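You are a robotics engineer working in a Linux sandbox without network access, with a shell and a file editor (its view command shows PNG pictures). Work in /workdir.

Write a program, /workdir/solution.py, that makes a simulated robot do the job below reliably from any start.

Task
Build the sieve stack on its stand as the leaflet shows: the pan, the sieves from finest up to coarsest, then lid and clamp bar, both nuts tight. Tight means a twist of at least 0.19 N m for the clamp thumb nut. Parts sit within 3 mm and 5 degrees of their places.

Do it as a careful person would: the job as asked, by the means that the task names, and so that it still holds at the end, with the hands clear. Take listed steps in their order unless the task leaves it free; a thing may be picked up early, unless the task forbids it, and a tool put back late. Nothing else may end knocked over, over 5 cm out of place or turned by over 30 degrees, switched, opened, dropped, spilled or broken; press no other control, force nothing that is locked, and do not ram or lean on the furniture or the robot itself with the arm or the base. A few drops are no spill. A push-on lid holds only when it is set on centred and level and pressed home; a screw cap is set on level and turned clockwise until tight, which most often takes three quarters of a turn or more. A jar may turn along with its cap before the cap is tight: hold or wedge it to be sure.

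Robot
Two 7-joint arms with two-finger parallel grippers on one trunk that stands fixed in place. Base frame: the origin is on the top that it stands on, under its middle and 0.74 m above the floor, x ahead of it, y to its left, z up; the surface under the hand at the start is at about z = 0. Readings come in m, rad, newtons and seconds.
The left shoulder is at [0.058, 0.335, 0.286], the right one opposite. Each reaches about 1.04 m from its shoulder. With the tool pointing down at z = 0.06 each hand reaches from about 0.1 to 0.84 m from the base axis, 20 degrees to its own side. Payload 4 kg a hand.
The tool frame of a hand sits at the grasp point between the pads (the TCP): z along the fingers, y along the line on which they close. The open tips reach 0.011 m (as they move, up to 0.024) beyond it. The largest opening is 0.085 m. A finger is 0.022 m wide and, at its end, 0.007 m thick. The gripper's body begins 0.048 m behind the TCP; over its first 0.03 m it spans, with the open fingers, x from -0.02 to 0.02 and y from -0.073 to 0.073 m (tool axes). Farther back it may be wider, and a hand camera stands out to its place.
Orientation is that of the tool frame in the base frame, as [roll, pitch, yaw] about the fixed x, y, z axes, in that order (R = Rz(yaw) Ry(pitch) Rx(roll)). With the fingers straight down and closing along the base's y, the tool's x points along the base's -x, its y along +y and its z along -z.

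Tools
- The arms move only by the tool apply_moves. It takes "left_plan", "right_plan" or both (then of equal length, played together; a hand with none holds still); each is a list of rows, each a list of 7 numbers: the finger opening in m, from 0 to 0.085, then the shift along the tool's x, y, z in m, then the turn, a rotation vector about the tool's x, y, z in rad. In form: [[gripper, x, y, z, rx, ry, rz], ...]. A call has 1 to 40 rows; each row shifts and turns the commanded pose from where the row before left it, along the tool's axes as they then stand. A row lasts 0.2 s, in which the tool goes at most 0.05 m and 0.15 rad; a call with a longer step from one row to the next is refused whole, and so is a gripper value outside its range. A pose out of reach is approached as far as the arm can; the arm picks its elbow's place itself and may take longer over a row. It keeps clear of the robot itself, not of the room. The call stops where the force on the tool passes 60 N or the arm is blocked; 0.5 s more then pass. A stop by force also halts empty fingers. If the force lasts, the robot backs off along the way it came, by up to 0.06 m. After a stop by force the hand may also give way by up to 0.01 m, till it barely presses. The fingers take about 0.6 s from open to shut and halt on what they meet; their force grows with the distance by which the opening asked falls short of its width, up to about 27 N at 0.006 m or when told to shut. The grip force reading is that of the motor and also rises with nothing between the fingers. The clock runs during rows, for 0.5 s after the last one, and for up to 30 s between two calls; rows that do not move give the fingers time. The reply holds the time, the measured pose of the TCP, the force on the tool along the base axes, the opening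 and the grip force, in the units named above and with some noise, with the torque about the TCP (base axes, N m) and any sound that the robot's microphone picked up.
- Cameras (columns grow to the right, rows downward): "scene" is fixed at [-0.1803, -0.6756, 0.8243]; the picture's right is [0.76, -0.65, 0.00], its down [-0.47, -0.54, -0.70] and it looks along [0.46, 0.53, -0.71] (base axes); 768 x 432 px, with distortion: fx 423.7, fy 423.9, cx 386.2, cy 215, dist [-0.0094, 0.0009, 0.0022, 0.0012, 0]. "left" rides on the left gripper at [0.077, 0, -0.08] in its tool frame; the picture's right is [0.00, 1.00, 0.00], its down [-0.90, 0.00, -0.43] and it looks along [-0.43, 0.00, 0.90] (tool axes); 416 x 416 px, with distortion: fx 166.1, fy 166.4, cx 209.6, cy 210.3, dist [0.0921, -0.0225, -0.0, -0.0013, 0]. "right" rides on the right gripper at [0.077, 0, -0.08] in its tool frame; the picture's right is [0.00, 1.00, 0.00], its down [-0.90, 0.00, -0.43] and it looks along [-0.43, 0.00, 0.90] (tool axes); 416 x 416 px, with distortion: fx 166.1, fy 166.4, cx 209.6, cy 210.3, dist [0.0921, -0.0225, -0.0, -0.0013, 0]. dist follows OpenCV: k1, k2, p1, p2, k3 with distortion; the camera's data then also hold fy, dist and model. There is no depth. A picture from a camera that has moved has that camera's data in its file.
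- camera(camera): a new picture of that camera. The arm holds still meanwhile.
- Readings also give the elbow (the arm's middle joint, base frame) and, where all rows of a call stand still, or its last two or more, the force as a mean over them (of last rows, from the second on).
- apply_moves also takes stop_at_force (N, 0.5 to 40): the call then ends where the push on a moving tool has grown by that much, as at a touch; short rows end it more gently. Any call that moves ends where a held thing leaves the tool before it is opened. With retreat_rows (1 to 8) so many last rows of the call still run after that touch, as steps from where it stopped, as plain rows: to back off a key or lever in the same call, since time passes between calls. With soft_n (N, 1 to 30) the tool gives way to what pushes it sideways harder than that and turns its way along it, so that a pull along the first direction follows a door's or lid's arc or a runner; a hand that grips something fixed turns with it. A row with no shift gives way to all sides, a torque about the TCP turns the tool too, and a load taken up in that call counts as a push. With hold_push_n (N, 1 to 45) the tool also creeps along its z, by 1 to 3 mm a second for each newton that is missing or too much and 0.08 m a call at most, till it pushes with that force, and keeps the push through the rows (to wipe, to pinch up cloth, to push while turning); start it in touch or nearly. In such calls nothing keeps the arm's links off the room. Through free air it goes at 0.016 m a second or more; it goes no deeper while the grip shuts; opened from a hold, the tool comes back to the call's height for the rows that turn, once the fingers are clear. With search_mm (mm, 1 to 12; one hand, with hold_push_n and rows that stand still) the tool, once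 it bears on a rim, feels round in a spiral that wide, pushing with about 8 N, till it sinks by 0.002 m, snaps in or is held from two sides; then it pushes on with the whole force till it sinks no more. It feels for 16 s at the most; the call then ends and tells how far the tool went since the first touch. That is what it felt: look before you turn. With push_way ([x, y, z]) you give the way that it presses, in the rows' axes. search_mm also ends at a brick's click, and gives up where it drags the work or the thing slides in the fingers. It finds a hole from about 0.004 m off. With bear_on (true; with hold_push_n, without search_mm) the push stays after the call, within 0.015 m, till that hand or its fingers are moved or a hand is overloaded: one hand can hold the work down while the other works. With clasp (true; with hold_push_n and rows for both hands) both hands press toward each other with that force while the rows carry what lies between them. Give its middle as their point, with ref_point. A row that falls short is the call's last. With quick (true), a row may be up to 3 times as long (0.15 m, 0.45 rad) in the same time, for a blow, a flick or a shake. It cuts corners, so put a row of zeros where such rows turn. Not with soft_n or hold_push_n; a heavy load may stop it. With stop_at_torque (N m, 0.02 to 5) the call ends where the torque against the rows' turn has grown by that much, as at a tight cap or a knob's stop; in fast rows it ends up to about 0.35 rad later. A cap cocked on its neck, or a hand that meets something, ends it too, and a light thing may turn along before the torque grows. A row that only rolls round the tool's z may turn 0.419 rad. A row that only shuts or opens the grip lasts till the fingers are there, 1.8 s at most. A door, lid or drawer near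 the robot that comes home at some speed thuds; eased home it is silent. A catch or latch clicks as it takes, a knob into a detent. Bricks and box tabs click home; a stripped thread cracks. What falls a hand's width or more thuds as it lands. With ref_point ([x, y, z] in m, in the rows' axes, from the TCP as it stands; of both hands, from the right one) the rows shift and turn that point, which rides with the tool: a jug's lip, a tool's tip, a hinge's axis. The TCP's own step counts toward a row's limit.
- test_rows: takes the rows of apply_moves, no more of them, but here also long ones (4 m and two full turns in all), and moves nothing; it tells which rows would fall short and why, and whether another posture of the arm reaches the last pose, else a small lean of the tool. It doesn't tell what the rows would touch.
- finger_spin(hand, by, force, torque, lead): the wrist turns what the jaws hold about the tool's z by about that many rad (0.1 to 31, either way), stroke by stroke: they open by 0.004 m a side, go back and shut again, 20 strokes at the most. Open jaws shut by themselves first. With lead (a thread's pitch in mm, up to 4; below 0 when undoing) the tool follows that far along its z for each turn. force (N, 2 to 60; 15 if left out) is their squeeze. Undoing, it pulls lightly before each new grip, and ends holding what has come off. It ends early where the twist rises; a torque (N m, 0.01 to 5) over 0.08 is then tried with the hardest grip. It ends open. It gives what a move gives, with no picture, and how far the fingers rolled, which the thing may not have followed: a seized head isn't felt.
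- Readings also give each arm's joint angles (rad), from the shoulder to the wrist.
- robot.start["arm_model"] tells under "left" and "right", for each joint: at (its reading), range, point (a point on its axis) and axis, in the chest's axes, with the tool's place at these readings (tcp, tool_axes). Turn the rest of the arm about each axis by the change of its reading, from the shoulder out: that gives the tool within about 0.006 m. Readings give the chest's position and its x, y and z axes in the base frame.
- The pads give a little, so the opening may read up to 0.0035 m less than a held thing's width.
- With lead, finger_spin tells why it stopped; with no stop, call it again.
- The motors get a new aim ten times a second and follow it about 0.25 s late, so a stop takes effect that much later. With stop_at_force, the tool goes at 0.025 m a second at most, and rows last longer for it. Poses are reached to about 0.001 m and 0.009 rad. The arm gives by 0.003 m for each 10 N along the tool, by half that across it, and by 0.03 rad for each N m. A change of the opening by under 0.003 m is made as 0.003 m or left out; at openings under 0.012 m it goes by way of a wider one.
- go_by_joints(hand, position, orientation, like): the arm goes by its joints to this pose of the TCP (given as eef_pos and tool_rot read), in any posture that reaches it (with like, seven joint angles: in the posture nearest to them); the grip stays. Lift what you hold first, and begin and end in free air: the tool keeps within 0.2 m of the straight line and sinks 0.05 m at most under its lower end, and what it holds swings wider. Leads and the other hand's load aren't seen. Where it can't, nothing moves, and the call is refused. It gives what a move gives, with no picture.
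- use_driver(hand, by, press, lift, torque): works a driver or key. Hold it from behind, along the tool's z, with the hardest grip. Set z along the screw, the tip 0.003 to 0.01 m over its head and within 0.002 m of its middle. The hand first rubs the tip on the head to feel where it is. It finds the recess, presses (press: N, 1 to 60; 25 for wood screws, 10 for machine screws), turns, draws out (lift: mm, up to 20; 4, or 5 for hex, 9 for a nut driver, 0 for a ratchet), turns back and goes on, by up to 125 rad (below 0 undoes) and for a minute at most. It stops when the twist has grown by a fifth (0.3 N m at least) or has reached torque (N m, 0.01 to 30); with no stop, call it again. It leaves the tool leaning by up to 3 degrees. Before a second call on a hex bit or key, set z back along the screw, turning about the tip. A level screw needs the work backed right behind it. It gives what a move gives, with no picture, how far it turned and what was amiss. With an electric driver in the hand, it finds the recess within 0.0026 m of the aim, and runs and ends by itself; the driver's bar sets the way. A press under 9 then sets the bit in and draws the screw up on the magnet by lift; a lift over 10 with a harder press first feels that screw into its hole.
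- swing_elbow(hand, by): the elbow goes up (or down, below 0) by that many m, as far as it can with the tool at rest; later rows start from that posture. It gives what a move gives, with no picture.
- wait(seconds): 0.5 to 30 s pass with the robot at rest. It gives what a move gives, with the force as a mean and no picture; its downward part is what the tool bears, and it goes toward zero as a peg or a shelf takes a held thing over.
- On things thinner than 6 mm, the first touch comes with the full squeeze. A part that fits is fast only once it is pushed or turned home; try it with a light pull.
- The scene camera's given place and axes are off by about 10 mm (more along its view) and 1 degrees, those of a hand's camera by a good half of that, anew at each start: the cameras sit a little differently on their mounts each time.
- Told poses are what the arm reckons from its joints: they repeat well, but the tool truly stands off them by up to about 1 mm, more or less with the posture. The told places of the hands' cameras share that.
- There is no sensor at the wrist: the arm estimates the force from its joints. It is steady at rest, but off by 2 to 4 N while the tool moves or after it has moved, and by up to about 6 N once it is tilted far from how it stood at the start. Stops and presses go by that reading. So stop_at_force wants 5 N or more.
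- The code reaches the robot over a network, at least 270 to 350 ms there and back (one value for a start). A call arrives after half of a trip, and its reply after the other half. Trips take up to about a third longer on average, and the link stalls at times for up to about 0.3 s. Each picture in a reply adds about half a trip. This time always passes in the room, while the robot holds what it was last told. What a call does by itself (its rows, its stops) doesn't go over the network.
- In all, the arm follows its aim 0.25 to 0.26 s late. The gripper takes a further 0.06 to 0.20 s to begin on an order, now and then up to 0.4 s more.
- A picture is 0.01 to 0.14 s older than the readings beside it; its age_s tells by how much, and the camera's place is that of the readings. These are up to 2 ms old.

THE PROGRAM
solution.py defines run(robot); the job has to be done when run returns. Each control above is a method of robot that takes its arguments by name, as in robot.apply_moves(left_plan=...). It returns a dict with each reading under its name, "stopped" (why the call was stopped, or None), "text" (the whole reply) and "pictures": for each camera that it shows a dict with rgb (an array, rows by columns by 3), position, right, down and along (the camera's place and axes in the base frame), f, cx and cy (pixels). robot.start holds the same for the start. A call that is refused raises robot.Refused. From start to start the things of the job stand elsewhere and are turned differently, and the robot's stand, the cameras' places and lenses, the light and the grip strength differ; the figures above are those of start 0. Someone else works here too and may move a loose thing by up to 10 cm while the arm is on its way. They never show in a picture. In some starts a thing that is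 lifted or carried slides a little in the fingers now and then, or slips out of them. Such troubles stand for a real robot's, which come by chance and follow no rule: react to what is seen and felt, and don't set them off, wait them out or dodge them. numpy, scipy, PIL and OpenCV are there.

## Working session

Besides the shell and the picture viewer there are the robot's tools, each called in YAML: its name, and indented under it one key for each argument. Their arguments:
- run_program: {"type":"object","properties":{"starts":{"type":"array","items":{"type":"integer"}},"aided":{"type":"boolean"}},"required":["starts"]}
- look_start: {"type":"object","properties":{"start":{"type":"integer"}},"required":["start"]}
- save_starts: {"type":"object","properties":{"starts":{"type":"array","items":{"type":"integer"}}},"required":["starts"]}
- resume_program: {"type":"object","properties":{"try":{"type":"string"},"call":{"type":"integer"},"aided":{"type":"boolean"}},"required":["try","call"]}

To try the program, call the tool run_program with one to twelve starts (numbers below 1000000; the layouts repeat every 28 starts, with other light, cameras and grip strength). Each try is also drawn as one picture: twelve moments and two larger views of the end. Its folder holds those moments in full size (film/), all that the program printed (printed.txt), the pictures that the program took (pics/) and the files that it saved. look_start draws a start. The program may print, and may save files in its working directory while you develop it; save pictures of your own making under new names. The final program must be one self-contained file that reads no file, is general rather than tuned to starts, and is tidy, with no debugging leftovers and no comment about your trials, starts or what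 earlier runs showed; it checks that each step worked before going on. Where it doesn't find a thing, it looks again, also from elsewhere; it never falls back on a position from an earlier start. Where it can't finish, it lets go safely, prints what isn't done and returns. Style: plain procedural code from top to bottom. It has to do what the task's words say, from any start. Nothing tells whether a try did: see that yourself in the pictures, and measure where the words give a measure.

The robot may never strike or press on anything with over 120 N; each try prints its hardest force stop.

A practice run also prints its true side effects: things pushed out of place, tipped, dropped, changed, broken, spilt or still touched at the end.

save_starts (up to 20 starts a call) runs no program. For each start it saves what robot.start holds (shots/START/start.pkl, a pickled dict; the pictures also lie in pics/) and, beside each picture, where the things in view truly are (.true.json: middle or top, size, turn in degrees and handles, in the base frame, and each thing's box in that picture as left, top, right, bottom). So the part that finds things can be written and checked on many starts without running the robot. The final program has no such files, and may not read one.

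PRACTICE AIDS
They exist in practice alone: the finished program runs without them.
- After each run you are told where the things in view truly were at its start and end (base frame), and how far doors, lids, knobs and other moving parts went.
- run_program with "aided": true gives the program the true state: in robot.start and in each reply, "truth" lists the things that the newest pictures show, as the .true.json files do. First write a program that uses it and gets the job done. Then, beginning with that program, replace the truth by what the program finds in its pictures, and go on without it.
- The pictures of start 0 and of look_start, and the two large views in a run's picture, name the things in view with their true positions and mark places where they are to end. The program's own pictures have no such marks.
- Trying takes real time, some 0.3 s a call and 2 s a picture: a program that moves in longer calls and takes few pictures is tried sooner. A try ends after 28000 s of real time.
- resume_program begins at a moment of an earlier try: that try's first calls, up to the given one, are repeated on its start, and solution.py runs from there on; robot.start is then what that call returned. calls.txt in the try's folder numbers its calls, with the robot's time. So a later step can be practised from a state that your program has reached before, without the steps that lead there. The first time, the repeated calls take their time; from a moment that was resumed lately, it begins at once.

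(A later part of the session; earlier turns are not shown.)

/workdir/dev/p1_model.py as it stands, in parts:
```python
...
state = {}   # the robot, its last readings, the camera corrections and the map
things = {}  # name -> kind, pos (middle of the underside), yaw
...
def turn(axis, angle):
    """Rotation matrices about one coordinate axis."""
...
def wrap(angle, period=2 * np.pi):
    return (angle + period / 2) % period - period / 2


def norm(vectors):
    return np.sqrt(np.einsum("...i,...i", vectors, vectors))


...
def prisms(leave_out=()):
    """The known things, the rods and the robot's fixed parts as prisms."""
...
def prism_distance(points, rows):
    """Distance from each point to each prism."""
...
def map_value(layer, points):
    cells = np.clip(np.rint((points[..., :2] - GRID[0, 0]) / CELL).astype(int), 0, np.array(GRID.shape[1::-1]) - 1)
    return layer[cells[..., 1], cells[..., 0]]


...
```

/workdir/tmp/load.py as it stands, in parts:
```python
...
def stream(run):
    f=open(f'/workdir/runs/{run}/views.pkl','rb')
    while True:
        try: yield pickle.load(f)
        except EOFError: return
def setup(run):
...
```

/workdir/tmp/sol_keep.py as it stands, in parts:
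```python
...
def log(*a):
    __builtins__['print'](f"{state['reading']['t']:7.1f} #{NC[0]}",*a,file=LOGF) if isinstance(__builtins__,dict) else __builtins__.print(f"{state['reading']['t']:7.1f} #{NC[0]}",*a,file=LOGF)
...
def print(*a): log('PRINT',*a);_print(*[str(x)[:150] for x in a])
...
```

```bash
cd /workdir/tmp; cat > e4.py <<'E'
# true displacements of loose things between pictures (not held)
from load import *
import glob,os
for d in sorted(glob.glob('../runs/01[45678]_*')):
    run=os.path.basename(d)
    if not os.path.exists(d+'/views.pkl'): continue
    st=pickle.load(open(d+'/start.pkl','rb')) if os.path.exists(d+'/start.pkl') else None
    last={};everheld=set()
    try:
      for rec in stream(run):
        n,hand,rd,p,truth,corr,held,th,placed=rec[:9]
        for t in truth or []:
            c=np.array(t['centre']);k=t['name']
            if 'nut' in k: 
                continue
            if k in last and S.norm(c-last[k])>.008 and c[2]<.03 and last[k][2]<.03 or (k in last and 'stand' in k and S.norm(c-last[k])>.004):
                others=[(round(float(S.norm((np.array(v)-c)[:2])),3),o) for o,v in last.items() if o!=k and v[2]<.15]
                print(run,n,k,last[k][:2].round(3),'->',c[:2].round(3),f'd {S.norm(c-last[k]):.3f}',sorted(others)[:2],'placed',len(placed))
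            last[k]=c
    except Exception as e: print(run,'ERR',e)
E
python e4.py
```

```text
014_start0 7 small test sieve [0.054 0.152] -> [ 0.324 -0.329] d 0.552 [(0.173, 'receiver pan'), (0.312, 'sieve stand')] placed 0
014_start0 7 small test sieve [ 0.324 -0.329] -> [0.211 0.35 ] d 0.688 [(0.384, 'sieve stand'), (0.853, 'receiver pan')] placed 0
014_start0 7 small test sieve [0.211 0.35 ] -> [ 0.034 -0.13 ] d 0.512 [(0.31, 'sieve stand'), (0.45, 'receiver pan')] placed 0
014_start0 7 small test sieve [ 0.034 -0.13 ] -> [0.509 0.246] d 0.606 [(0.322, 'sieve stand'), (0.776, 'receiver pan')] placed 0
014_start0 7 small test sieve [0.509 0.246] -> [ 0.183 -0.333] d 0.664 [(0.199, 'receiver pan'), (0.346, 'sieve stand')] placed 0
014_start0 7 small test sieve [ 0.183 -0.333] -> [0.316 0.17 ] d 0.520 [(0.187, 'sieve stand'), (0.669, 'receiver pan')] placed 0
014_start0 7 small test sieve [0.316 0.17 ] -> [ 0.354 -0.188] d 0.360 [(0.174, 'sieve stand'), (0.317, 'receiver pan')] placed 0
014_start0 11 small test sieve [ 0.354 -0.188] -> [0.054 0.152] d 0.453 [(0.195, 'clamp bar'), (0.318, 'sieve stand')] placed 0
014_start0 11 small test sieve [0.054 0.152] -> [ 0.324 -0.329] d 0.552 [(0.173, 'receiver pan'), (0.242, 'leaflet')] placed 0
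014_start0 11 small test sieve [ 0.324 -0.329] -> [0.211 0.35 ] d 0.688 [(0.155, 'sieve lid'), (0.351, 'clamp bar')] placed 0
014_start0 11 small test sieve [0.211 0.35 ] -> [ 0.034 -0.13 ] d 0.512 [(0.194, 'clamp bar'), (0.31, 'sieve stand')] placed 0
014_start0 11 small test sieve [ 0.034 -0.13 ] -> [0.509 0.246] d 0.606 [(0.322, 'sieve stand'), (0.39, 'sieve lid')] placed 0
014_start0 11 small test sieve [0.509 0.246] -> [ 0.183 -0.333] d 0.664 [(0.199, 'receiver pan'), (0.334, 'clamp bar')] placed 0
014_start0 11 small test sieve [ 0.183 -0.333] -> [0.316 0.17 ] d 0.520 [(0.187, 'sieve stand'), (0.219, 'clamp bar')] placed 0
014_start0 11 small test sieve [0.316 0.17 ] -> [ 0.354 -0.188] d 0.360 [(0.174, 'sieve stand'), (0.237, 'leaflet')] placed 0
014_start0 14 small test sieve [ 0.354 -0.188] -> [0.054 0.152] d 0.453 [(0.195, 'clamp bar'), (0.318, 'sieve stand')] placed 0
014_start0 14 small test sieve [0.054 0.152] -> [ 0.324 -0.329] d 0.552 [(0.173, 'receiver pan'), (0.242, 'leaflet')] placed 0
014_start0 14 small test sieve [ 0.324 -0.329] -> [0.211 0.35 ] d 0.688 [(0.155, 'sieve lid'), (0.351, 'clamp bar')] placed 0
014_start0 14 small test sieve [0.211 0.35 ] -> [ 0.034 -0.13 ] d 0.512 [(0.194, 'clamp bar'), (0.31, 'sieve stand')] placed 0
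014_start0 14 small test sieve [ 0.034 -0.13 ] -> [0.509 0.246] d 0.606 [(0.322, 'sieve stand'), (0.39, 'sieve lid')] placed 0
014_start0 14 small test sieve [0.509 0.246] -> [ 0.183 -0.333] d 0.664 [(0.199, 'receiver pan'), (0.334, 'clamp bar')] placed 0
014_start0 14 small test sieve [ 0.183 -0.333] -> [0.316 0.17 ] d 0.520 [(0.187, 'sieve stand'), (0.219, 'clamp bar')] placed 0
014_start0 14 small test sieve [0.316 0.17 ] -> [ 0.354 -0.188] d 0.360 [(0.174, 'sieve stand'), (0.237, 'leaflet')] placed 0
014_start0 18 small test sieve [ 0.354 -0.188] -> [0.054 0.152] d 0.453 [(0.195, 'clamp bar'), (0.318, 'sieve stand')] placed 0
014_start0 18 small test sieve [0.054 0.152] -> [ 0.324 -0.329] d 0.552 [(0.173, 'receiver pan'), (0.242, 'leaflet')] placed 0
014_start0 18 small test sieve [ 0.324 -0.329] -> [0.211 0.35 ] d 0.688 [(0.155, 'sieve lid'), (0.351, 'clamp bar')] placed 0
014_start0 18 small test sieve [0.211 0.35 ] -> [ 0.034 -0.13 ] d 0.512 [(0.194, 'clamp bar'), (0.31, 'sieve stand')] placed 0
014_start0 18 small test sieve [ 0.034 -0.13 ] -> [0.509 0.246] d 0.606 [(0.322, 'sieve stand'), (0.39, 'sieve lid')] placed 0
014_start0 18 small test sieve [0.509 0.246] -> [ 0.183 -0.333] d 0.664 [(0.199, 'receiver pan'), (0.334, 'clamp bar')] placed 0
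014_start0 18 small test sieve [ 0.183 -0.333] -> [0.316 0.17 ] d 0.520 [(0.187, 'sieve stand'), (0.219, 'clamp bar')] placed 0
014_start0 18 small test sieve [0.316 0.17 ] -> [ 0.354 -0.188] d 0.360 [(0.174, 'sieve stand'), (0.237, 'leaflet')] placed 0
014_start0 20 small test sieve [ 0.354 -0.188] -> [0.054 0.152] d 0.453 [(0.195, 'clamp bar'), (0.318, 'sieve stand')] placed 0
014_start0 20 small test sieve [0.054 0.152] -> [ 0.324 -0.329] d 0.552 [(0.173, 'receiver pan'), (0.242, 'leaflet')] placed 0
014_start0 20 small test sieve [ 0.324 -0.329] -> [0.211 0.35 ] d 0.688 [(0.155, 'sieve lid'), (0.351, 'clamp bar')] placed 0
014_start0 20 small test sieve [0.211 0.35 ] -> [ 0.034 -0.13 ] d 0.512 [(0.194, 'clamp bar'), (0.31, 'sieve stand')] placed 0
014_start0 20 small test sieve [ 0.034 -0.13 ] -> [0.509 0.246] d 0.606 [(0.322, 'sieve stand'), (0.39, 'sieve lid')] placed 0
014_start0 20 small test sieve [0.509 0.246] -> [ 0.183 -0.333] d 0.664 [(0.199, 'receiver pan'), (0.334, 'clamp bar')] placed 0
014_start0 20 small test sieve [ 0.183 -0.333] -> [0.316 0.17 ] d 0.520 [(0.187, 'sieve stand'), (0.219, 'clamp bar')] placed 0
014_start0 20 small test sieve [0.316 0.17 ] -> [ 0.354 -0.188] d 0.360 [(0.174, 'sieve stand'), (0.237, 'leaflet')] placed 0
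014_start0 24 small test sieve [ 0.354 -0.188] -> [0.054 0.152] d 0.453 [(0.195, 'clamp bar'), (0.318, 'sieve stand')] placed 0
014_start0 24 small test sieve [0.054 0.152] -> [ 0.324 -0.329] d 0.552 [(0.173, 'receiver pan'), (0.242, 'leaflet')] placed 0
014_start0 24 small test sieve [ 0.324 -0.329] -> [0.211 0.35 ] d 0.688 [(0.155, 'sieve lid'), (0.351, 'clamp bar')] placed 0
014_start0 24 small test sieve [0.211 0.35 ] -> [ 0.034 -0.13 ] d 0.512 [(0.194, 'clamp bar'), (0.31, 'sieve stand')] placed 0
014_start0 24 small test sieve [ 0.034 -0.13 ] -> [0.509 0.246] d 0.606 [(0.322, 'sieve stand'), (0.39, 'sieve lid')] placed 0
014_start0 24 small test sieve [0.509 0.246] -> [ 0.183 -0.333] d 0.664 [(0.199, 'receiver pan'), (0.334, 'clamp bar')] placed 0
014_start0 24 small test sieve [ 0.183 -0.333] -> [0.316 0.17 ] d 0.520 [(0.187, 'sieve stand'), (0.219, 'clamp bar')] placed 0
014_start0 24 small test sieve [0.316 0.17 ] -> [ 0.354 -0.188] d 0.360 [(0.174, 'sieve stand'), (0.237, 'leaflet')] placed 0
014_start0 27 small test sieve [ 0.354 -0.188] -> [0.054 0.152] d 0.453 [(0.195, 'clamp bar'), (0.318, 'sieve stand')] placed 0
014_start0 27 small test sieve [0.054 0.152] -> [ 0.324 -0.329] d 0.552 [(0.173, 'receiver pan'), (0.242, 'leaflet')] placed 0
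014_start0 27 small test sieve [ 0.324 -0.329] -> [0.211 0.35 ] d 0.688 [(0.155, 'sieve lid'), (0.351, 'clamp bar')] placed 0
014_start0 27 small test sieve [0.211 0.35 ] -> [ 0.034 -0.13 ] d 0.512 [(0.194, 'clamp bar'), (0.31, 'sieve stand')] placed 0
014_start0 27 small test sieve [ 0.034 -0.13 ] -> [0.509 0.246] d 0.606 [(0.322, 'sieve stand'), (0.39, 'sieve lid')] placed 0
014_start0 27 small test sieve [0.509 0.246] -> [ 0.183 -0.333] d 0.664 [(0.199, 'receiver pan'), (0.334, 'clamp bar')] placed 0
014_start0 27 small test sieve [ 0.183 -0.333] -> [0.316 0.17 ] d 0.520 [(0.187, 'sieve stand'), (0.219, 'clamp bar')] placed 0
014_start0 27 small test sieve [0.316 0.17 ] -> [ 0.354 -0.188] d 0.360 [(0.174, 'sieve stand'), (0.237, 'leaflet')] placed 0
014_start0 30 small test sieve [ 0.354 -0.188] -> [0.054 0.152] d 0.453 [(0.195, 'clamp bar'), (0.318, 'sieve stand')] placed 0
014_start0 30 small test sieve [0.054 0.152] -> [ 0.324 -0.329] d 0.552 [(0.173, 'receiver pan'), (0.242, 'leaflet')] placed 0
014_start0 30 small test sieve [ 0.324 -0.329] -> [0.211 0.35 ] d 0.688 [(0.155, 'sieve lid'), (0.351, 'clamp bar')] placed 0
014_start0 30 small test sieve [0.211 0.35 ] -> [ 0.034 -0.13 ] d 0.512 [(0.194, 'clamp bar'), (0.31, 'sieve stand')] placed 0
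014_start0 30 small test sieve [ 0.034 -0.13 ] -> [0.509 0.246] d 0.606 [(0.322, 'sieve stand'), (0.39, 'sieve lid')] placed 0
014_start0 30 small test sieve [0.509 0.246] -> [ 0.183 -0.333] d 0.664 [(0.199, 'receiver pan'), (0.334, 'clamp bar')] placed 0
014_start0 30 small test sieve [ 0.183 -0.333] -> [0.316 0.17 ] d 0.520 [(0.187, 'sieve stand'), (0.219, 'clamp bar')] placed 0
014_start0 30 small test sieve [0.316 0.17 ] -> [ 0.354 -0.188] d 0.360 [(0.174, 'sieve stand'), (0.237, 'leaflet')] placed 0
014_start0 33 small test sieve [ 0.354 -0.188] -> [0.054 0.152] d 0.453 [(0.195, 'clamp bar'), (0.318, 'sieve stand')] placed 0
014_start0 33 small test sieve [0.054 0.152] -> [ 0.324 -0.329] d 0.552 [(0.173, 'receiver pan'), (0.242, 'leaflet')] placed 0
014_start0 33 small test sieve [ 0.324 -0.329] -> [0.211 0.35 ] d 0.688 [(0.155, 'sieve lid'), (0.351, 'clamp bar')] placed 0
014_start0 33 small test sieve [0.211 0.35 ] -> [ 0.034 -0.13 ] d 0.512 [(0.194, 'clamp bar'), (0.31, 'sieve stand')] placed 0
014_start0 33 small test sieve [ 0.034 -0.13 ] -> [0.509 0.246] d 0.606 [(0.322, 'sieve stand'), (0.39, 'sieve lid')] placed 0
014_start0 33 small test sieve [0.509 0.246] -> [ 0.183 -0.333] d 0.664 [(0.199, 'receiver pan'), (0.334, 'clamp bar')] placed 0
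014_start0 33 small test sieve [ 0.183 -0.333] -> [0.316 0.17 ] d 0.520 [(0.187, 'sieve stand'), (0.219, 'clamp bar')] placed 0
014_start0 33 small test sieve [0.316 0.17 ] -> [ 0.354 -0.188] d 0.360 [(0.174, 'sieve stand'), (0.237, 'leaflet')] placed 0
014_start0 36 small test sieve [ 0.354 -0.188] -> [0.054 0.152] d 0.453 [(0.195, 'clamp bar'), (0.318, 'sieve stand')] placed 0
014_start0 36 small test sieve [0.054 0.152] -> [ 0.324 -0.329] d 0.552 [(0.173, 'receiver pan'), (0.242, 'leaflet')] placed 0
014_start0 36 small test sieve [ 0.324 -0.329] -> [0.211 0.35 ] d 0.688 [(0.155, 'sieve lid'), (0.351, 'clamp bar')] placed 0
014_start0 36 small test sieve [0.211 0.35 ] -> [ 0.034 -0.13 ] d 0.512 [(0.194, 'clamp bar'), (0.31, 'sieve stand')] placed 0
014_start0 36 small test sieve [ 0.034 -0.13 ] -> [0.509 0.246] d 0.606 [(0.322, 'sieve stand'), (0.39, 'sieve lid')] placed 0
014_start0 36 small test sieve [0.509 0.246] -> [ 0.183 -0.333] d 0.664 [(0.199, 'receiver pan'), (0.334, 'clamp bar')] placed 0
014_start0 36 small test sieve [ 0.183 -0.333] -> [0.316 0.17 ] d 0.520 [(0.187, 'sieve stand'), (0.219, 'clamp bar')] placed 0
014_start0 36 small test sieve [0.316 0.17 ] -> [ 0.354 -0.188] d 0.360 [(0.174, 'sieve stand'), (0.237, 'leaflet')] placed 0
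014_start0 39 small test sieve [ 0.354 -0.188] -> [0.054 0.152] d 0.453 [(0.195, 'clamp bar'), (0.318, 'sieve stand')] placed 0
014_start0 39 small test sieve [0.054 0.152] -> [ 0.324 -0.329] d 0.552 [(0.173, 'receiver pan'), (0.242, 'leaflet')] placed 0
014_start0 39 small test sieve [ 0.324 -0.329] -> [0.211 0.35 ] d 0.688 [(0.155, 'sieve lid'), (0.351, 'clamp bar')] placed 0
014_start0 39 small test sieve [0.211 0.35 ] -> [ 0.034 -0.13 ] d 0.512 [(0.194, 'clamp bar'), (0.31, 'sieve stand')] placed 0
014_start0 39 small test sieve [ 0.034 -0.13 ] -> [0.509 0.246] d 0.606 [(0.322, 'sieve stand'), (0.39, 'sieve lid')] placed 0
014_start0 39 small test sieve [0.509 0.246] -> [ 0.183 -0.333] d 0.664 [(0.199, 'receiver pan'), (0.334, 'clamp bar')] placed 0
014_start0 39 small test sieve [ 0.183 -0.333] -> [0.316 0.17 ] d 0.520 [(0.187, 'sieve stand'), (0.219, 'clamp bar')] placed 0
014_start0 39 small test sieve [0.316 0.17 ] -> [ 0.354 -0.188] d 0.360 [(0.174, 'sieve stand'), (0.237, 'leaflet')] placed 0
014_start0 41 small test sieve [ 0.354 -0.188] -> [0.054 0.152] d 0.453 [(0.195, 'clamp bar'), (0.318, 'sieve stand')] placed 0
014_start0 41 small test sieve [0.054 0.152] -> [ 0.324 -0.329] d 0.552 [(0.173, 'receiver pan'), (0.242, 'leaflet')] placed 0
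014_start0 41 small test sieve [ 0.324 -0.329] -> [0.211 0.35 ] d 0.688 [(0.155, 'sieve lid'), (0.351, 'clamp bar')] placed 0
014_start0 41 small test sieve [0.211 0.35 ] -> [ 0.034 -0.13 ] d 0.512 [(0.194, 'clamp bar'), (0.31, 'sieve stand')] placed 0
014_start0 41 small test sieve [ 0.034 -0.13 ] -> [0.509 0.246] d 0.606 [(0.322, 'sieve stand'), (0.39, 'sieve lid')] placed 0
014_start0 41 small test sieve [0.509 0.246] -> [ 0.183 -0.333] d 0.664 [(0.199, 'receiver pan'), (0.334, 'clamp bar')] placed 0
014_start0 41 small test sieve [ 0.183 -0.333] -> [0.316 0.17 ] d 0.520 [(0.187, 'sieve stand'), (0.219, 'clamp bar')] placed 0
014_start0 41 small test sieve [0.316 0.17 ] -> [ 0.354 -0.188] d 0.360 [(0.174, 'sieve stand'), (0.237, 'leaflet')] placed 0
014_start0 45 small test sieve [ 0.354 -0.188] -> [0.054 0.152] d 0.453 [(0.195, 'clamp bar'), (0.318, 'sieve stand')] placed 0
014_start0 45 small test sieve [0.054 0.152] -> [ 0.324 -0.329] d 0.552 [(0.173, 'receiver pan'), (0.242, 'leaflet')] placed 0
014_start0 45 small test sieve [ 0.324 -0.329] -> [0.211 0.35 ] d 0.688 [(0.155, 'sieve lid'), (0.351, 'clamp bar')] placed 0
014_start0 45 small test sieve [0.211 0.35 ] -> [ 0.034 -0.13 ] d 0.512 [(0.194, 'clamp bar'), (0.31, 'sieve stand')] placed 0
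014_start0 45 small test sieve [ 0.034 -0.13 ] -> [0.509 0.246] d 0.606 [(0.322, 'sieve stand'), (0.39, 'sieve lid')] placed 0
014_start0 45 small test sieve [0.509 0.246] -> [ 0.183 -0.333] d 0.664 [(0.199, 'receiver pan'), (0.334, 'clamp bar')] placed 0
014_start0 45 small test sieve [ 0.183 -0.333] -> [0.316 0.17 ] d 0.520 [(0.187, 'sieve stand'), (0.219, 'clamp bar')] placed 0
014_start0 45 small test sieve [0.316 0.17 ] -> [ 0.354 -0.188] d 0.360 [(0.174, 'sieve stand'), (0.237, 'leaflet')] placed 0
014_start0 48 small test sieve [ 0.354 -0.188] -> [0.054 0.152] d 0.453 [(0.195, 'clamp bar'), (0.318, 'sieve stand')] placed 0
014_start0 48 small test sieve [0.054 0.152] -> [ 0.324 -0.329] d 0.552 [(0.173, 'receiver pan'), (0.242, 'leaflet')] placed 0
014_start0 48 small test sieve [ 0.324 -0.329] -> [0.211 0.35 ] d 0.688 [(0.155, 'sieve lid'), (0.351, 'clamp bar')] placed 0
014_start0 48 small test sieve [0.211 0.35 ] -> [ 0.034 -0.13 ] d 0.512 [(0.194, 'clamp bar'), (0.31, 'sieve stand')] placed 0
014_start0 48 small test sieve [ 0.034 -0.13 ] -> [0.509 0.246] d 0.606 [(0.322, 'sieve stand'), (0.39, 'sieve lid')] placed 0
014_start0 48 small test sieve [0.509 0.246] -> [ 0.183 -0.333] d 0.664 [(0.199, 'receiver pan'), (0.334, 'clamp bar')] placed 0
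014_start0 48 small test sieve [ 0.183 -0.333] -> [0.316 0.17 ] d 0.520 [(0.187, 'sieve stand'), (0.219, 'clamp bar')] placed 0
014_start0 48 small test sieve [0.316 0.17 ] -> [ 0.354 -0.188] d 0.360 [(0.174, 'sieve stand'), (0.237, 'leaflet')] placed 0
014_start0 50 small test sieve [ 0.354 -0.188] -> [0.054 0.152] d 0.453 [(0.195, 'clamp bar'), (0.318, 'sieve stand')] placed 0
014_start0 50 small test sieve [0.054 0.152] -> [ 0.324 -0.329] d 0.552 [(0.173, 'receiver pan'), (0.242, 'leaflet')] placed 0
014_start0 50 small test sieve [ 0.324 -0.329] -> [0.211 0.35 ] d 0.688 [(0.155, 'sieve lid'), (0.351, 'clamp bar')] placed 0
014_start0 50 small test sieve [0.211 0.35 ] -> [ 0.034 -0.13 ] d 0.512 [(0.194, 'clamp bar'), (0.31, 'sieve stand')] placed 0
014_start0 50 small test sieve [ 0.034 -0.13 ] -> [0.509 0.246] d 0.606 [(0.322, 'sieve stand'), (0.39, 'sieve lid')] placed 0
014_start0 50 small test sieve [0.509 0.246] -> [ 0.183 -0.333] d 0.664 [(0.199, 'receiver pan'), (0.334, 'clamp bar')] placed 0
014_start0 50 small test sieve [ 0.183 -0.333] -> [0.316 0.17 ] d 0.520 [(0.187, 'sieve stand'), (0.219, 'clamp bar')] placed 0
< truncated lines 119-23657 >
...ced 4
018_start45 247 small test sieve [0.395 0.126] -> [ 0.412 -0.253] d 0.379 [(0.195, 'receiver pan'), (0.195, 'sieve stand')] placed 4
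018_start45 251 small test sieve [ 0.091 -0.197] -> [0.529 0.276] d 0.645 [(0.206, 'sieve lid'), (0.36, 'receiver pan')] placed 4
018_start45 251 small test sieve [0.529 0.276] -> [ 0.257 -0.371] d 0.702 [(0.33, 'clamp bar'), (0.342, 'receiver pan')] placed 4
018_start45 251 small test sieve [ 0.257 -0.371] -> [0.395 0.126] d 0.516 [(0.185, 'receiver pan'), (0.185, 'sieve stand')] placed 4
018_start45 251 small test sieve [0.395 0.126] -> [ 0.412 -0.253] d 0.379 [(0.195, 'receiver pan'), (0.195, 'sieve stand')] placed 4
018_start45 253 small test sieve [ 0.091 -0.197] -> [0.529 0.276] d 0.645 [(0.206, 'sieve lid'), (0.36, 'receiver pan')] placed 4
018_start45 253 small test sieve [0.529 0.276] -> [ 0.257 -0.371] d 0.702 [(0.33, 'clamp bar'), (0.342, 'receiver pan')] placed 4
018_start45 253 small test sieve [ 0.257 -0.371] -> [0.395 0.126] d 0.516 [(0.185, 'receiver pan'), (0.185, 'sieve stand')] placed 4
018_start45 253 small test sieve [0.395 0.126] -> [ 0.412 -0.253] d 0.379 [(0.195, 'receiver pan'), (0.195, 'sieve stand')] placed 4
018_start45 257 small test sieve [ 0.09  -0.197] -> [0.529 0.276] d 0.645 [(0.206, 'sieve lid'), (0.36, 'receiver pan')] placed 4
018_start45 257 small test sieve [0.529 0.276] -> [ 0.257 -0.371] d 0.702 [(0.33, 'clamp bar'), (0.342, 'receiver pan')] placed 4
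018_start45 257 small test sieve [ 0.257 -0.371] -> [0.395 0.126] d 0.516 [(0.185, 'receiver pan'), (0.185, 'sieve stand')] placed 4
018_start45 257 small test sieve [0.395 0.126] -> [ 0.412 -0.253] d 0.379 [(0.195, 'receiver pan'), (0.195, 'sieve stand')] placed 4
018_start45 261 small test sieve [0.529 0.276] -> [ 0.257 -0.371] d 0.702 [(0.33, 'clamp bar'), (0.342, 'receiver pan')] placed 4
018_start45 261 small test sieve [ 0.257 -0.371] -> [0.395 0.126] d 0.516 [(0.185, 'receiver pan'), (0.185, 'sieve stand')] placed 4
018_start45 261 small test sieve [0.395 0.126] -> [ 0.412 -0.253] d 0.379 [(0.195, 'receiver pan'), (0.195, 'sieve stand')] placed 4
018_start45 263 small test sieve [0.529 0.276] -> [ 0.257 -0.371] d 0.702 [(0.33, 'clamp bar'), (0.342, 'receiver pan')] placed 4
018_start45 263 small test sieve [ 0.257 -0.371] -> [0.395 0.126] d 0.516 [(0.185, 'receiver pan'), (0.185, 'sieve stand')] placed 4
018_start45 263 small test sieve [0.395 0.126] -> [ 0.412 -0.253] d 0.379 [(0.195, 'receiver pan'), (0.195, 'sieve stand')] placed 4
018_start45 266 small test sieve [0.529 0.276] -> [ 0.257 -0.371] d 0.702 [(0.33, 'clamp bar'), (0.342, 'receiver pan')] placed 4
018_start45 266 small test sieve [ 0.257 -0.371] -> [0.395 0.126] d 0.516 [(0.185, 'receiver pan'), (0.185, 'sieve stand')] placed 4
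018_start45 266 small test sieve [0.395 0.126] -> [ 0.412 -0.253] d 0.379 [(0.195, 'receiver pan'), (0.195, 'sieve stand')] placed 4
018_start45 268 small test sieve [0.529 0.276] -> [ 0.257 -0.371] d 0.702 [(0.33, 'clamp bar'), (0.342, 'receiver pan')] placed 4
018_start45 268 small test sieve [ 0.257 -0.371] -> [0.395 0.126] d 0.516 [(0.185, 'receiver pan'), (0.185, 'sieve stand')] placed 4
018_start45 268 small test sieve [0.395 0.126] -> [ 0.412 -0.253] d 0.379 [(0.195, 'receiver pan'), (0.195, 'sieve stand')] placed 4
018_start45 270 small test sieve [0.529 0.276] -> [ 0.257 -0.371] d 0.702 [(0.33, 'clamp bar'), (0.342, 'receiver pan')] placed 4
018_start45 270 small test sieve [ 0.257 -0.371] -> [0.395 0.126] d 0.516 [(0.185, 'receiver pan'), (0.185, 'sieve stand')] placed 4
018_start45 270 small test sieve [0.395 0.126] -> [ 0.412 -0.253] d 0.379 [(0.195, 'receiver pan'), (0.195, 'sieve stand')] placed 4
018_start45 272 small test sieve [0.529 0.276] -> [ 0.257 -0.371] d 0.702 [(0.33, 'clamp bar'), (0.342, 'receiver pan')] placed 4
018_start45 272 small test sieve [ 0.257 -0.371] -> [0.395 0.126] d 0.516 [(0.185, 'receiver pan'), (0.185, 'sieve stand')] placed 4
018_start45 272 small test sieve [0.395 0.126] -> [ 0.412 -0.253] d 0.379 [(0.195, 'receiver pan'), (0.195, 'sieve stand')] placed 4
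018_start45 274 small test sieve [0.529 0.276] -> [ 0.257 -0.371] d 0.702 [(0.33, 'clamp bar'), (0.342, 'receiver pan')] placed 4
018_start45 274 small test sieve [ 0.257 -0.371] -> [0.395 0.126] d 0.516 [(0.185, 'receiver pan'), (0.185, 'sieve stand')] placed 4
018_start45 274 small test sieve [0.395 0.126] -> [ 0.412 -0.253] d 0.379 [(0.195, 'receiver pan'), (0.195, 'sieve stand')] placed 4
018_start45 275 small test sieve [0.529 0.276] -> [ 0.257 -0.371] d 0.702 [(0.33, 'clamp bar'), (0.342, 'receiver pan')] placed 4
018_start45 275 small test sieve [ 0.257 -0.371] -> [0.395 0.126] d 0.516 [(0.185, 'receiver pan'), (0.185, 'sieve stand')] placed 4
018_start45 275 small test sieve [0.395 0.126] -> [ 0.412 -0.253] d 0.379 [(0.195, 'receiver pan'), (0.195, 'sieve stand')] placed 4
018_start45 277 small test sieve [0.529 0.276] -> [ 0.257 -0.371] d 0.702 [(0.33, 'clamp bar'), (0.342, 'receiver pan')] placed 4
018_start45 277 small test sieve [ 0.257 -0.371] -> [0.395 0.126] d 0.516 [(0.185, 'receiver pan'), (0.185, 'sieve stand')] placed 4
018_start45 277 small test sieve [0.395 0.126] -> [ 0.412 -0.253] d 0.379 [(0.195, 'receiver pan'), (0.195, 'sieve stand')] placed 4
018_start45 279 small test sieve [0.529 0.276] -> [ 0.257 -0.371] d 0.702 [(0.33, 'clamp bar'), (0.342, 'receiver pan')] placed 4
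018_start45 279 small test sieve [ 0.257 -0.371] -> [0.395 0.126] d 0.516 [(0.185, 'receiver pan'), (0.185, 'sieve stand')] placed 4
018_start45 279 small test sieve [0.395 0.126] -> [ 0.412 -0.253] d 0.379 [(0.195, 'receiver pan'), (0.195, 'sieve stand')] placed 4
018_start45 281 small test sieve [0.529 0.276] -> [ 0.257 -0.371] d 0.702 [(0.33, 'clamp bar'), (0.342, 'receiver pan')] placed 4
018_start45 281 small test sieve [ 0.257 -0.371] -> [0.395 0.126] d 0.516 [(0.185, 'receiver pan'), (0.185, 'sieve stand')] placed 4
018_start45 281 small test sieve [0.395 0.126] -> [ 0.412 -0.253] d 0.379 [(0.195, 'receiver pan'), (0.195, 'sieve stand')] placed 4
018_start45 285 small test sieve [0.529 0.276] -> [ 0.257 -0.371] d 0.702 [(0.33, 'clamp bar'), (0.342, 'receiver pan')] placed 5
018_start45 285 small test sieve [ 0.257 -0.371] -> [0.395 0.126] d 0.516 [(0.185, 'receiver pan'), (0.185, 'sieve stand')] placed 5
018_start45 285 small test sieve [0.395 0.126] -> [ 0.412 -0.253] d 0.379 [(0.195, 'receiver pan'), (0.195, 'sieve stand')] placed 5
018_start45 287 small test sieve [0.529 0.276] -> [ 0.257 -0.371] d 0.702 [(0.33, 'clamp bar'), (0.342, 'receiver pan')] placed 5
018_start45 287 small test sieve [ 0.257 -0.371] -> [0.395 0.126] d 0.516 [(0.185, 'receiver pan'), (0.185, 'sieve stand')] placed 5
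018_start45 287 small test sieve [0.395 0.126] -> [ 0.412 -0.253] d 0.379 [(0.195, 'receiver pan'), (0.195, 'sieve stand')] placed 5
018_start45 289 small test sieve [0.529 0.276] -> [ 0.257 -0.371] d 0.702 [(0.33, 'clamp bar'), (0.342, 'receiver pan')] placed 5
018_start45 289 small test sieve [ 0.257 -0.371] -> [0.395 0.126] d 0.516 [(0.185, 'receiver pan'), (0.185, 'sieve stand')] placed 5
018_start45 289 small test sieve [0.395 0.126] -> [ 0.412 -0.253] d 0.379 [(0.195, 'receiver pan'), (0.195, 'sieve stand')] placed 5
018_start45 294 small test sieve [0.529 0.276] -> [ 0.257 -0.371] d 0.702 [(0.33, 'clamp bar'), (0.342, 'receiver pan')] placed 5
018_start45 294 small test sieve [ 0.257 -0.371] -> [0.395 0.126] d 0.516 [(0.185, 'receiver pan'), (0.185, 'sieve stand')] placed 5
018_start45 294 small test sieve [0.395 0.126] -> [ 0.412 -0.253] d 0.379 [(0.195, 'receiver pan'), (0.195, 'sieve stand')] placed 5
018_start45 296 small test sieve [0.529 0.276] -> [ 0.257 -0.371] d 0.702 [(0.33, 'clamp bar'), (0.342, 'receiver pan')] placed 5
018_start45 296 small test sieve [ 0.257 -0.371] -> [0.395 0.126] d 0.516 [(0.185, 'receiver pan'), (0.185, 'sieve stand')] placed 5
018_start45 296 small test sieve [0.395 0.126] -> [ 0.412 -0.253] d 0.379 [(0.195, 'receiver pan'), (0.195, 'sieve stand')] placed 5
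018_start45 300 small test sieve [0.528 0.276] -> [ 0.257 -0.371] d 0.701 [(0.33, 'clamp bar'), (0.342, 'receiver pan')] placed 5
018_start45 300 small test sieve [ 0.257 -0.371] -> [0.395 0.126] d 0.516 [(0.185, 'receiver pan'), (0.185, 'sieve stand')] placed 5
018_start45 300 small test sieve [0.395 0.126] -> [ 0.412 -0.253] d 0.379 [(0.195, 'receiver pan'), (0.195, 'sieve stand')] placed 5
018_start45 305 small test sieve [ 0.257 -0.371] -> [0.395 0.126] d 0.516 [(0.185, 'receiver pan'), (0.185, 'sieve stand')] placed 5
018_start45 305 small test sieve [0.395 0.126] -> [ 0.412 -0.253] d 0.379 [(0.195, 'receiver pan'), (0.195, 'sieve stand')] placed 5
018_start45 307 small test sieve [ 0.257 -0.371] -> [0.395 0.126] d 0.516 [(0.185, 'receiver pan'), (0.185, 'sieve stand')] placed 5
018_start45 307 small test sieve [0.395 0.126] -> [ 0.412 -0.253] d 0.379 [(0.195, 'receiver pan'), (0.195, 'sieve stand')] placed 5
018_start45 310 small test sieve [ 0.257 -0.371] -> [0.395 0.126] d 0.516 [(0.185, 'receiver pan'), (0.185, 'sieve stand')] placed 5
018_start45 310 small test sieve [0.395 0.126] -> [ 0.412 -0.253] d 0.379 [(0.195, 'receiver pan'), (0.195, 'sieve stand')] placed 5
018_start45 312 small test sieve [ 0.257 -0.371] -> [0.395 0.126] d 0.516 [(0.185, 'receiver pan'), (0.185, 'sieve stand')] placed 5
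018_start45 312 small test sieve [0.395 0.126] -> [ 0.412 -0.253] d 0.379 [(0.195, 'receiver pan'), (0.195, 'sieve stand')] placed 5
018_start45 314 small test sieve [ 0.257 -0.371] -> [0.395 0.126] d 0.516 [(0.185, 'receiver pan'), (0.185, 'sieve stand')] placed 5
018_start45 314 small test sieve [0.395 0.126] -> [ 0.412 -0.253] d 0.379 [(0.195, 'receiver pan'), (0.195, 'sieve stand')] placed 5
018_start45 315 small test sieve [ 0.257 -0.371] -> [0.395 0.126] d 0.516 [(0.185, 'receiver pan'), (0.185, 'sieve stand')] placed 5
018_start45 315 small test sieve [0.395 0.126] -> [ 0.412 -0.253] d 0.379 [(0.195, 'receiver pan'), (0.195, 'sieve stand')] placed 5
018_start45 317 small test sieve [ 0.257 -0.371] -> [0.395 0.126] d 0.516 [(0.185, 'receiver pan'), (0.185, 'sieve stand')] placed 5
018_start45 317 small test sieve [0.395 0.126] -> [ 0.412 -0.253] d 0.379 [(0.195, 'receiver pan'), (0.195, 'sieve stand')] placed 5
018_start45 319 small test sieve [ 0.257 -0.371] -> [0.395 0.126] d 0.516 [(0.185, 'receiver pan'), (0.185, 'sieve stand')] placed 5
018_start45 319 small test sieve [0.395 0.126] -> [ 0.412 -0.253] d 0.379 [(0.195, 'receiver pan'), (0.195, 'sieve stand')] placed 5
018_start45 321 small test sieve [ 0.257 -0.371] -> [0.395 0.126] d 0.516 [(0.185, 'receiver pan'), (0.185, 'sieve stand')] placed 5
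018_start45 321 small test sieve [0.395 0.126] -> [ 0.412 -0.253] d 0.379 [(0.195, 'receiver pan'), (0.195, 'sieve stand')] placed 5
018_start45 323 small test sieve [ 0.257 -0.371] -> [0.395 0.126] d 0.516 [(0.185, 'receiver pan'), (0.185, 'sieve stand')] placed 5
018_start45 323 small test sieve [0.395 0.126] -> [ 0.412 -0.253] d 0.379 [(0.195, 'receiver pan'), (0.195, 'sieve stand')] placed 5
018_start45 327 small test sieve [ 0.257 -0.371] -> [0.395 0.126] d 0.516 [(0.185, 'receiver pan'), (0.185, 'sieve stand')] placed 6
018_start45 327 small test sieve [0.395 0.126] -> [ 0.412 -0.253] d 0.379 [(0.195, 'receiver pan'), (0.195, 'sieve stand')] placed 6
018_start45 329 small test sieve [ 0.257 -0.371] -> [0.395 0.126] d 0.516 [(0.185, 'receiver pan'), (0.185, 'sieve stand')] placed 6
018_start45 329 small test sieve [0.395 0.126] -> [ 0.412 -0.253] d 0.379 [(0.195, 'receiver pan'), (0.195, 'sieve stand')] placed 6
018_start45 331 small test sieve [ 0.257 -0.371] -> [0.395 0.126] d 0.516 [(0.185, 'receiver pan'), (0.185, 'sieve stand')] placed 6
018_start45 331 small test sieve [0.395 0.126] -> [ 0.412 -0.253] d 0.379 [(0.195, 'receiver pan'), (0.195, 'sieve stand')] placed 6
018_start45 336 small test sieve [ 0.257 -0.371] -> [0.395 0.126] d 0.516 [(0.185, 'receiver pan'), (0.185, 'sieve stand')] placed 6
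018_start45 336 small test sieve [0.395 0.126] -> [ 0.412 -0.253] d 0.379 [(0.195, 'receiver pan'), (0.195, 'sieve stand')] placed 6
018_start45 338 small test sieve [ 0.257 -0.371] -> [0.395 0.126] d 0.516 [(0.185, 'receiver pan'), (0.185, 'sieve stand')] placed 6
018_start45 338 small test sieve [0.395 0.126] -> [ 0.412 -0.253] d 0.379 [(0.195, 'receiver pan'), (0.195, 'sieve stand')] placed 6
018_start45 342 small test sieve [ 0.258 -0.371] -> [0.395 0.126] d 0.516 [(0.185, 'receiver pan'), (0.185, 'sieve stand')] placed 6
018_start45 342 small test sieve [0.395 0.126] -> [ 0.412 -0.253] d 0.379 [(0.195, 'receiver pan'), (0.195, 'sieve stand')] placed 6
018_start45 348 small test sieve [0.395 0.126] -> [ 0.412 -0.253] d 0.379 [(0.195, 'receiver pan'), (0.195, 'sieve stand')] placed 6
018_start45 350 small test sieve [0.395 0.126] -> [ 0.412 -0.253] d 0.379 [(0.195, 'receiver pan'), (0.195, 'sieve stand')] placed 6
018_start45 353 small test sieve [0.395 0.126] -> [ 0.412 -0.253] d 0.379 [(0.195, 'receiver pan'), (0.195, 'sieve stand')] placed 6
018_start45 355 small test sieve [0.395 0.126] -> [ 0.412 -0.253] d 0.379 [(0.195, 'receiver pan'), (0.195, 'sieve stand')] placed 6
018_start45 357 small test sieve [0.395 0.126] -> [ 0.412 -0.253] d 0.379 [(0.195, 'receiver pan'), (0.195, 'sieve stand')] placed 6
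018_start45 359 small test sieve [0.395 0.126] -> [ 0.412 -0.253] d 0.379 [(0.195, 'receiver pan'), (0.195, 'sieve stand')] placed 6
018_start45 361 small test sieve [0.395 0.126] -> [ 0.412 -0.253] d 0.379 [(0.195, 'receiver pan'), (0.195, 'sieve stand')] placed 6
018_start45 362 small test sieve [0.395 0.126] -> [ 0.412 -0.253] d 0.379 [(0.195, 'receiver pan'), (0.195, 'sieve stand')] placed 6
018_start45 364 small test sieve [0.395 0.126] -> [ 0.412 -0.253] d 0.379 [(0.195, 'receiver pan'), (0.195, 'sieve stand')] placed 6
018_start45 366 small test sieve [0.395 0.126] -> [ 0.412 -0.253] d 0.379 [(0.195, 'receiver pan'), (0.195, 'sieve stand')] placed 6
018_start45 368 small test sieve [0.395 0.126] -> [ 0.412 -0.253] d 0.379 [(0.195, 'receiver pan'), (0.195, 'sieve stand')] placed 6
018_start45 372 small test sieve [0.395 0.126] -> [ 0.412 -0.253] d 0.379 [(0.195, 'receiver pan'), (0.195, 'sieve stand')] placed 7
018_start45 374 small test sieve [0.395 0.126] -> [ 0.412 -0.253] d 0.379 [(0.195, 'receiver pan'), (0.195, 'sieve stand')] placed 7
018_start45 376 small test sieve [0.395 0.126] -> [ 0.412 -0.253] d 0.379 [(0.195, 'receiver pan'), (0.195, 'sieve stand')] placed 7
018_start45 381 small test sieve [0.395 0.126] -> [ 0.412 -0.253] d 0.379 [(0.195, 'receiver pan'), (0.195, 'sieve stand')] placed 7
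018_start45 383 small test sieve [0.395 0.126] -> [ 0.412 -0.253] d 0.379 [(0.195, 'receiver pan'), (0.195, 'sieve stand')] placed 7
018_start45 387 small test sieve [0.395 0.126] -> [ 0.412 -0.253] d 0.379 [(0.195, 'receiver pan'), (0.195, 'sieve stand')] placed 7
```

```bash
cd /workdir; cd tmp; cat > e4.py <<'E'
# where things were found again: gaps to the neighbours
from load import *
import glob,os,re
for d in sorted(glob.glob('../runs/01[5678]_*')):
    run=os.path.basename(d)
    if not os.path.exists(d+'/map.pkl'): continue
    L=open(d+'/log.txt').read()
    ev=[(int(m[1]),m[2]) for m in re.finditer(r"#(\d+) PRINT the ([a-z ]+) isn't where it was seen",L)]
    if not ev: continue
    setup(run);recs=[(r[0],r[7]) for r in stream(run)]
    for n,name in ev[:2]:
        if name=='stand': continue
        a=[th for k,th in recs if k<=n and name in th][-1];b=[th for k,th in recs if k>n and name in th and S.norm(th[name]['pos']-a[name]['pos'])>.01]
        if not b: continue
        b=b[0];S.things.clear();S.things.update(b);t=b[name];k=t['kind']
        pts=t['pos']+[0,0,.005]+(np.linspace(-.086,.086,7)[:,None]*S.turn(2,t['yaw'])[:,0] if k=='bar' else np.zeros((1,3)));r={'bar':.018,'nut':.013}.get(k,.053)
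        print(run,name,a[name]['pos'][:2].round(2),f"d {S.norm(t['pos']-a[name]['pos']):.3f} dyaw {S.wrap(t['yaw']-a[name]['yaw'],np.pi):.2f} gap {S.prism_distance(pts,S.prisms([name])).min()-r:.3f} edge {S.map_value(S.state['to_bounds'],pts).min()-r:.3f} stand {S.prism_distance(pts,S.prisms(S.ORDER))[:,0].min()-r:.3f}")
E
python e4.py 2>&1 | head -30
```

```text
015_start0 black [0.51 0.25] d 0.095 dyaw 0.00 gap 0.012 edge 0.212 stand 0.081
015_start0 lid [0.23 0.49] d 0.019 dyaw 0.00 gap 0.121 edge 0.054 stand 0.397
015_start19 yellow [ 0.4  -0.33] d 0.067 dyaw 0.00 gap 0.023 edge 0.232 stand 0.195
016_start9 pan [ 0.36 -0.5 ] d 0.079 dyaw 0.00 gap 0.076 edge 0.072 stand 0.334
017_start11 orange [ 0.55 -0.23] d 0.094 dyaw 0.00 gap 0.021 edge 0.217 stand 0.097
017_start16 white [0.15 0.16] d 0.095 dyaw 0.00 gap 0.024 edge 0.282 stand 0.157
017_start25 pan [ 0.39 -0.53] d 0.094 dyaw 0.00 gap 0.078 edge 0.049 stand 0.362
017_start27 yellow [0.69 0.1 ] d 0.097 dyaw 0.00 gap 0.016 edge 0.240 stand 0.083
018_start42 bar [0.46 0.44] d 0.082 dyaw 0.02 gap 0.055 edge 0.302 stand 0.055
```

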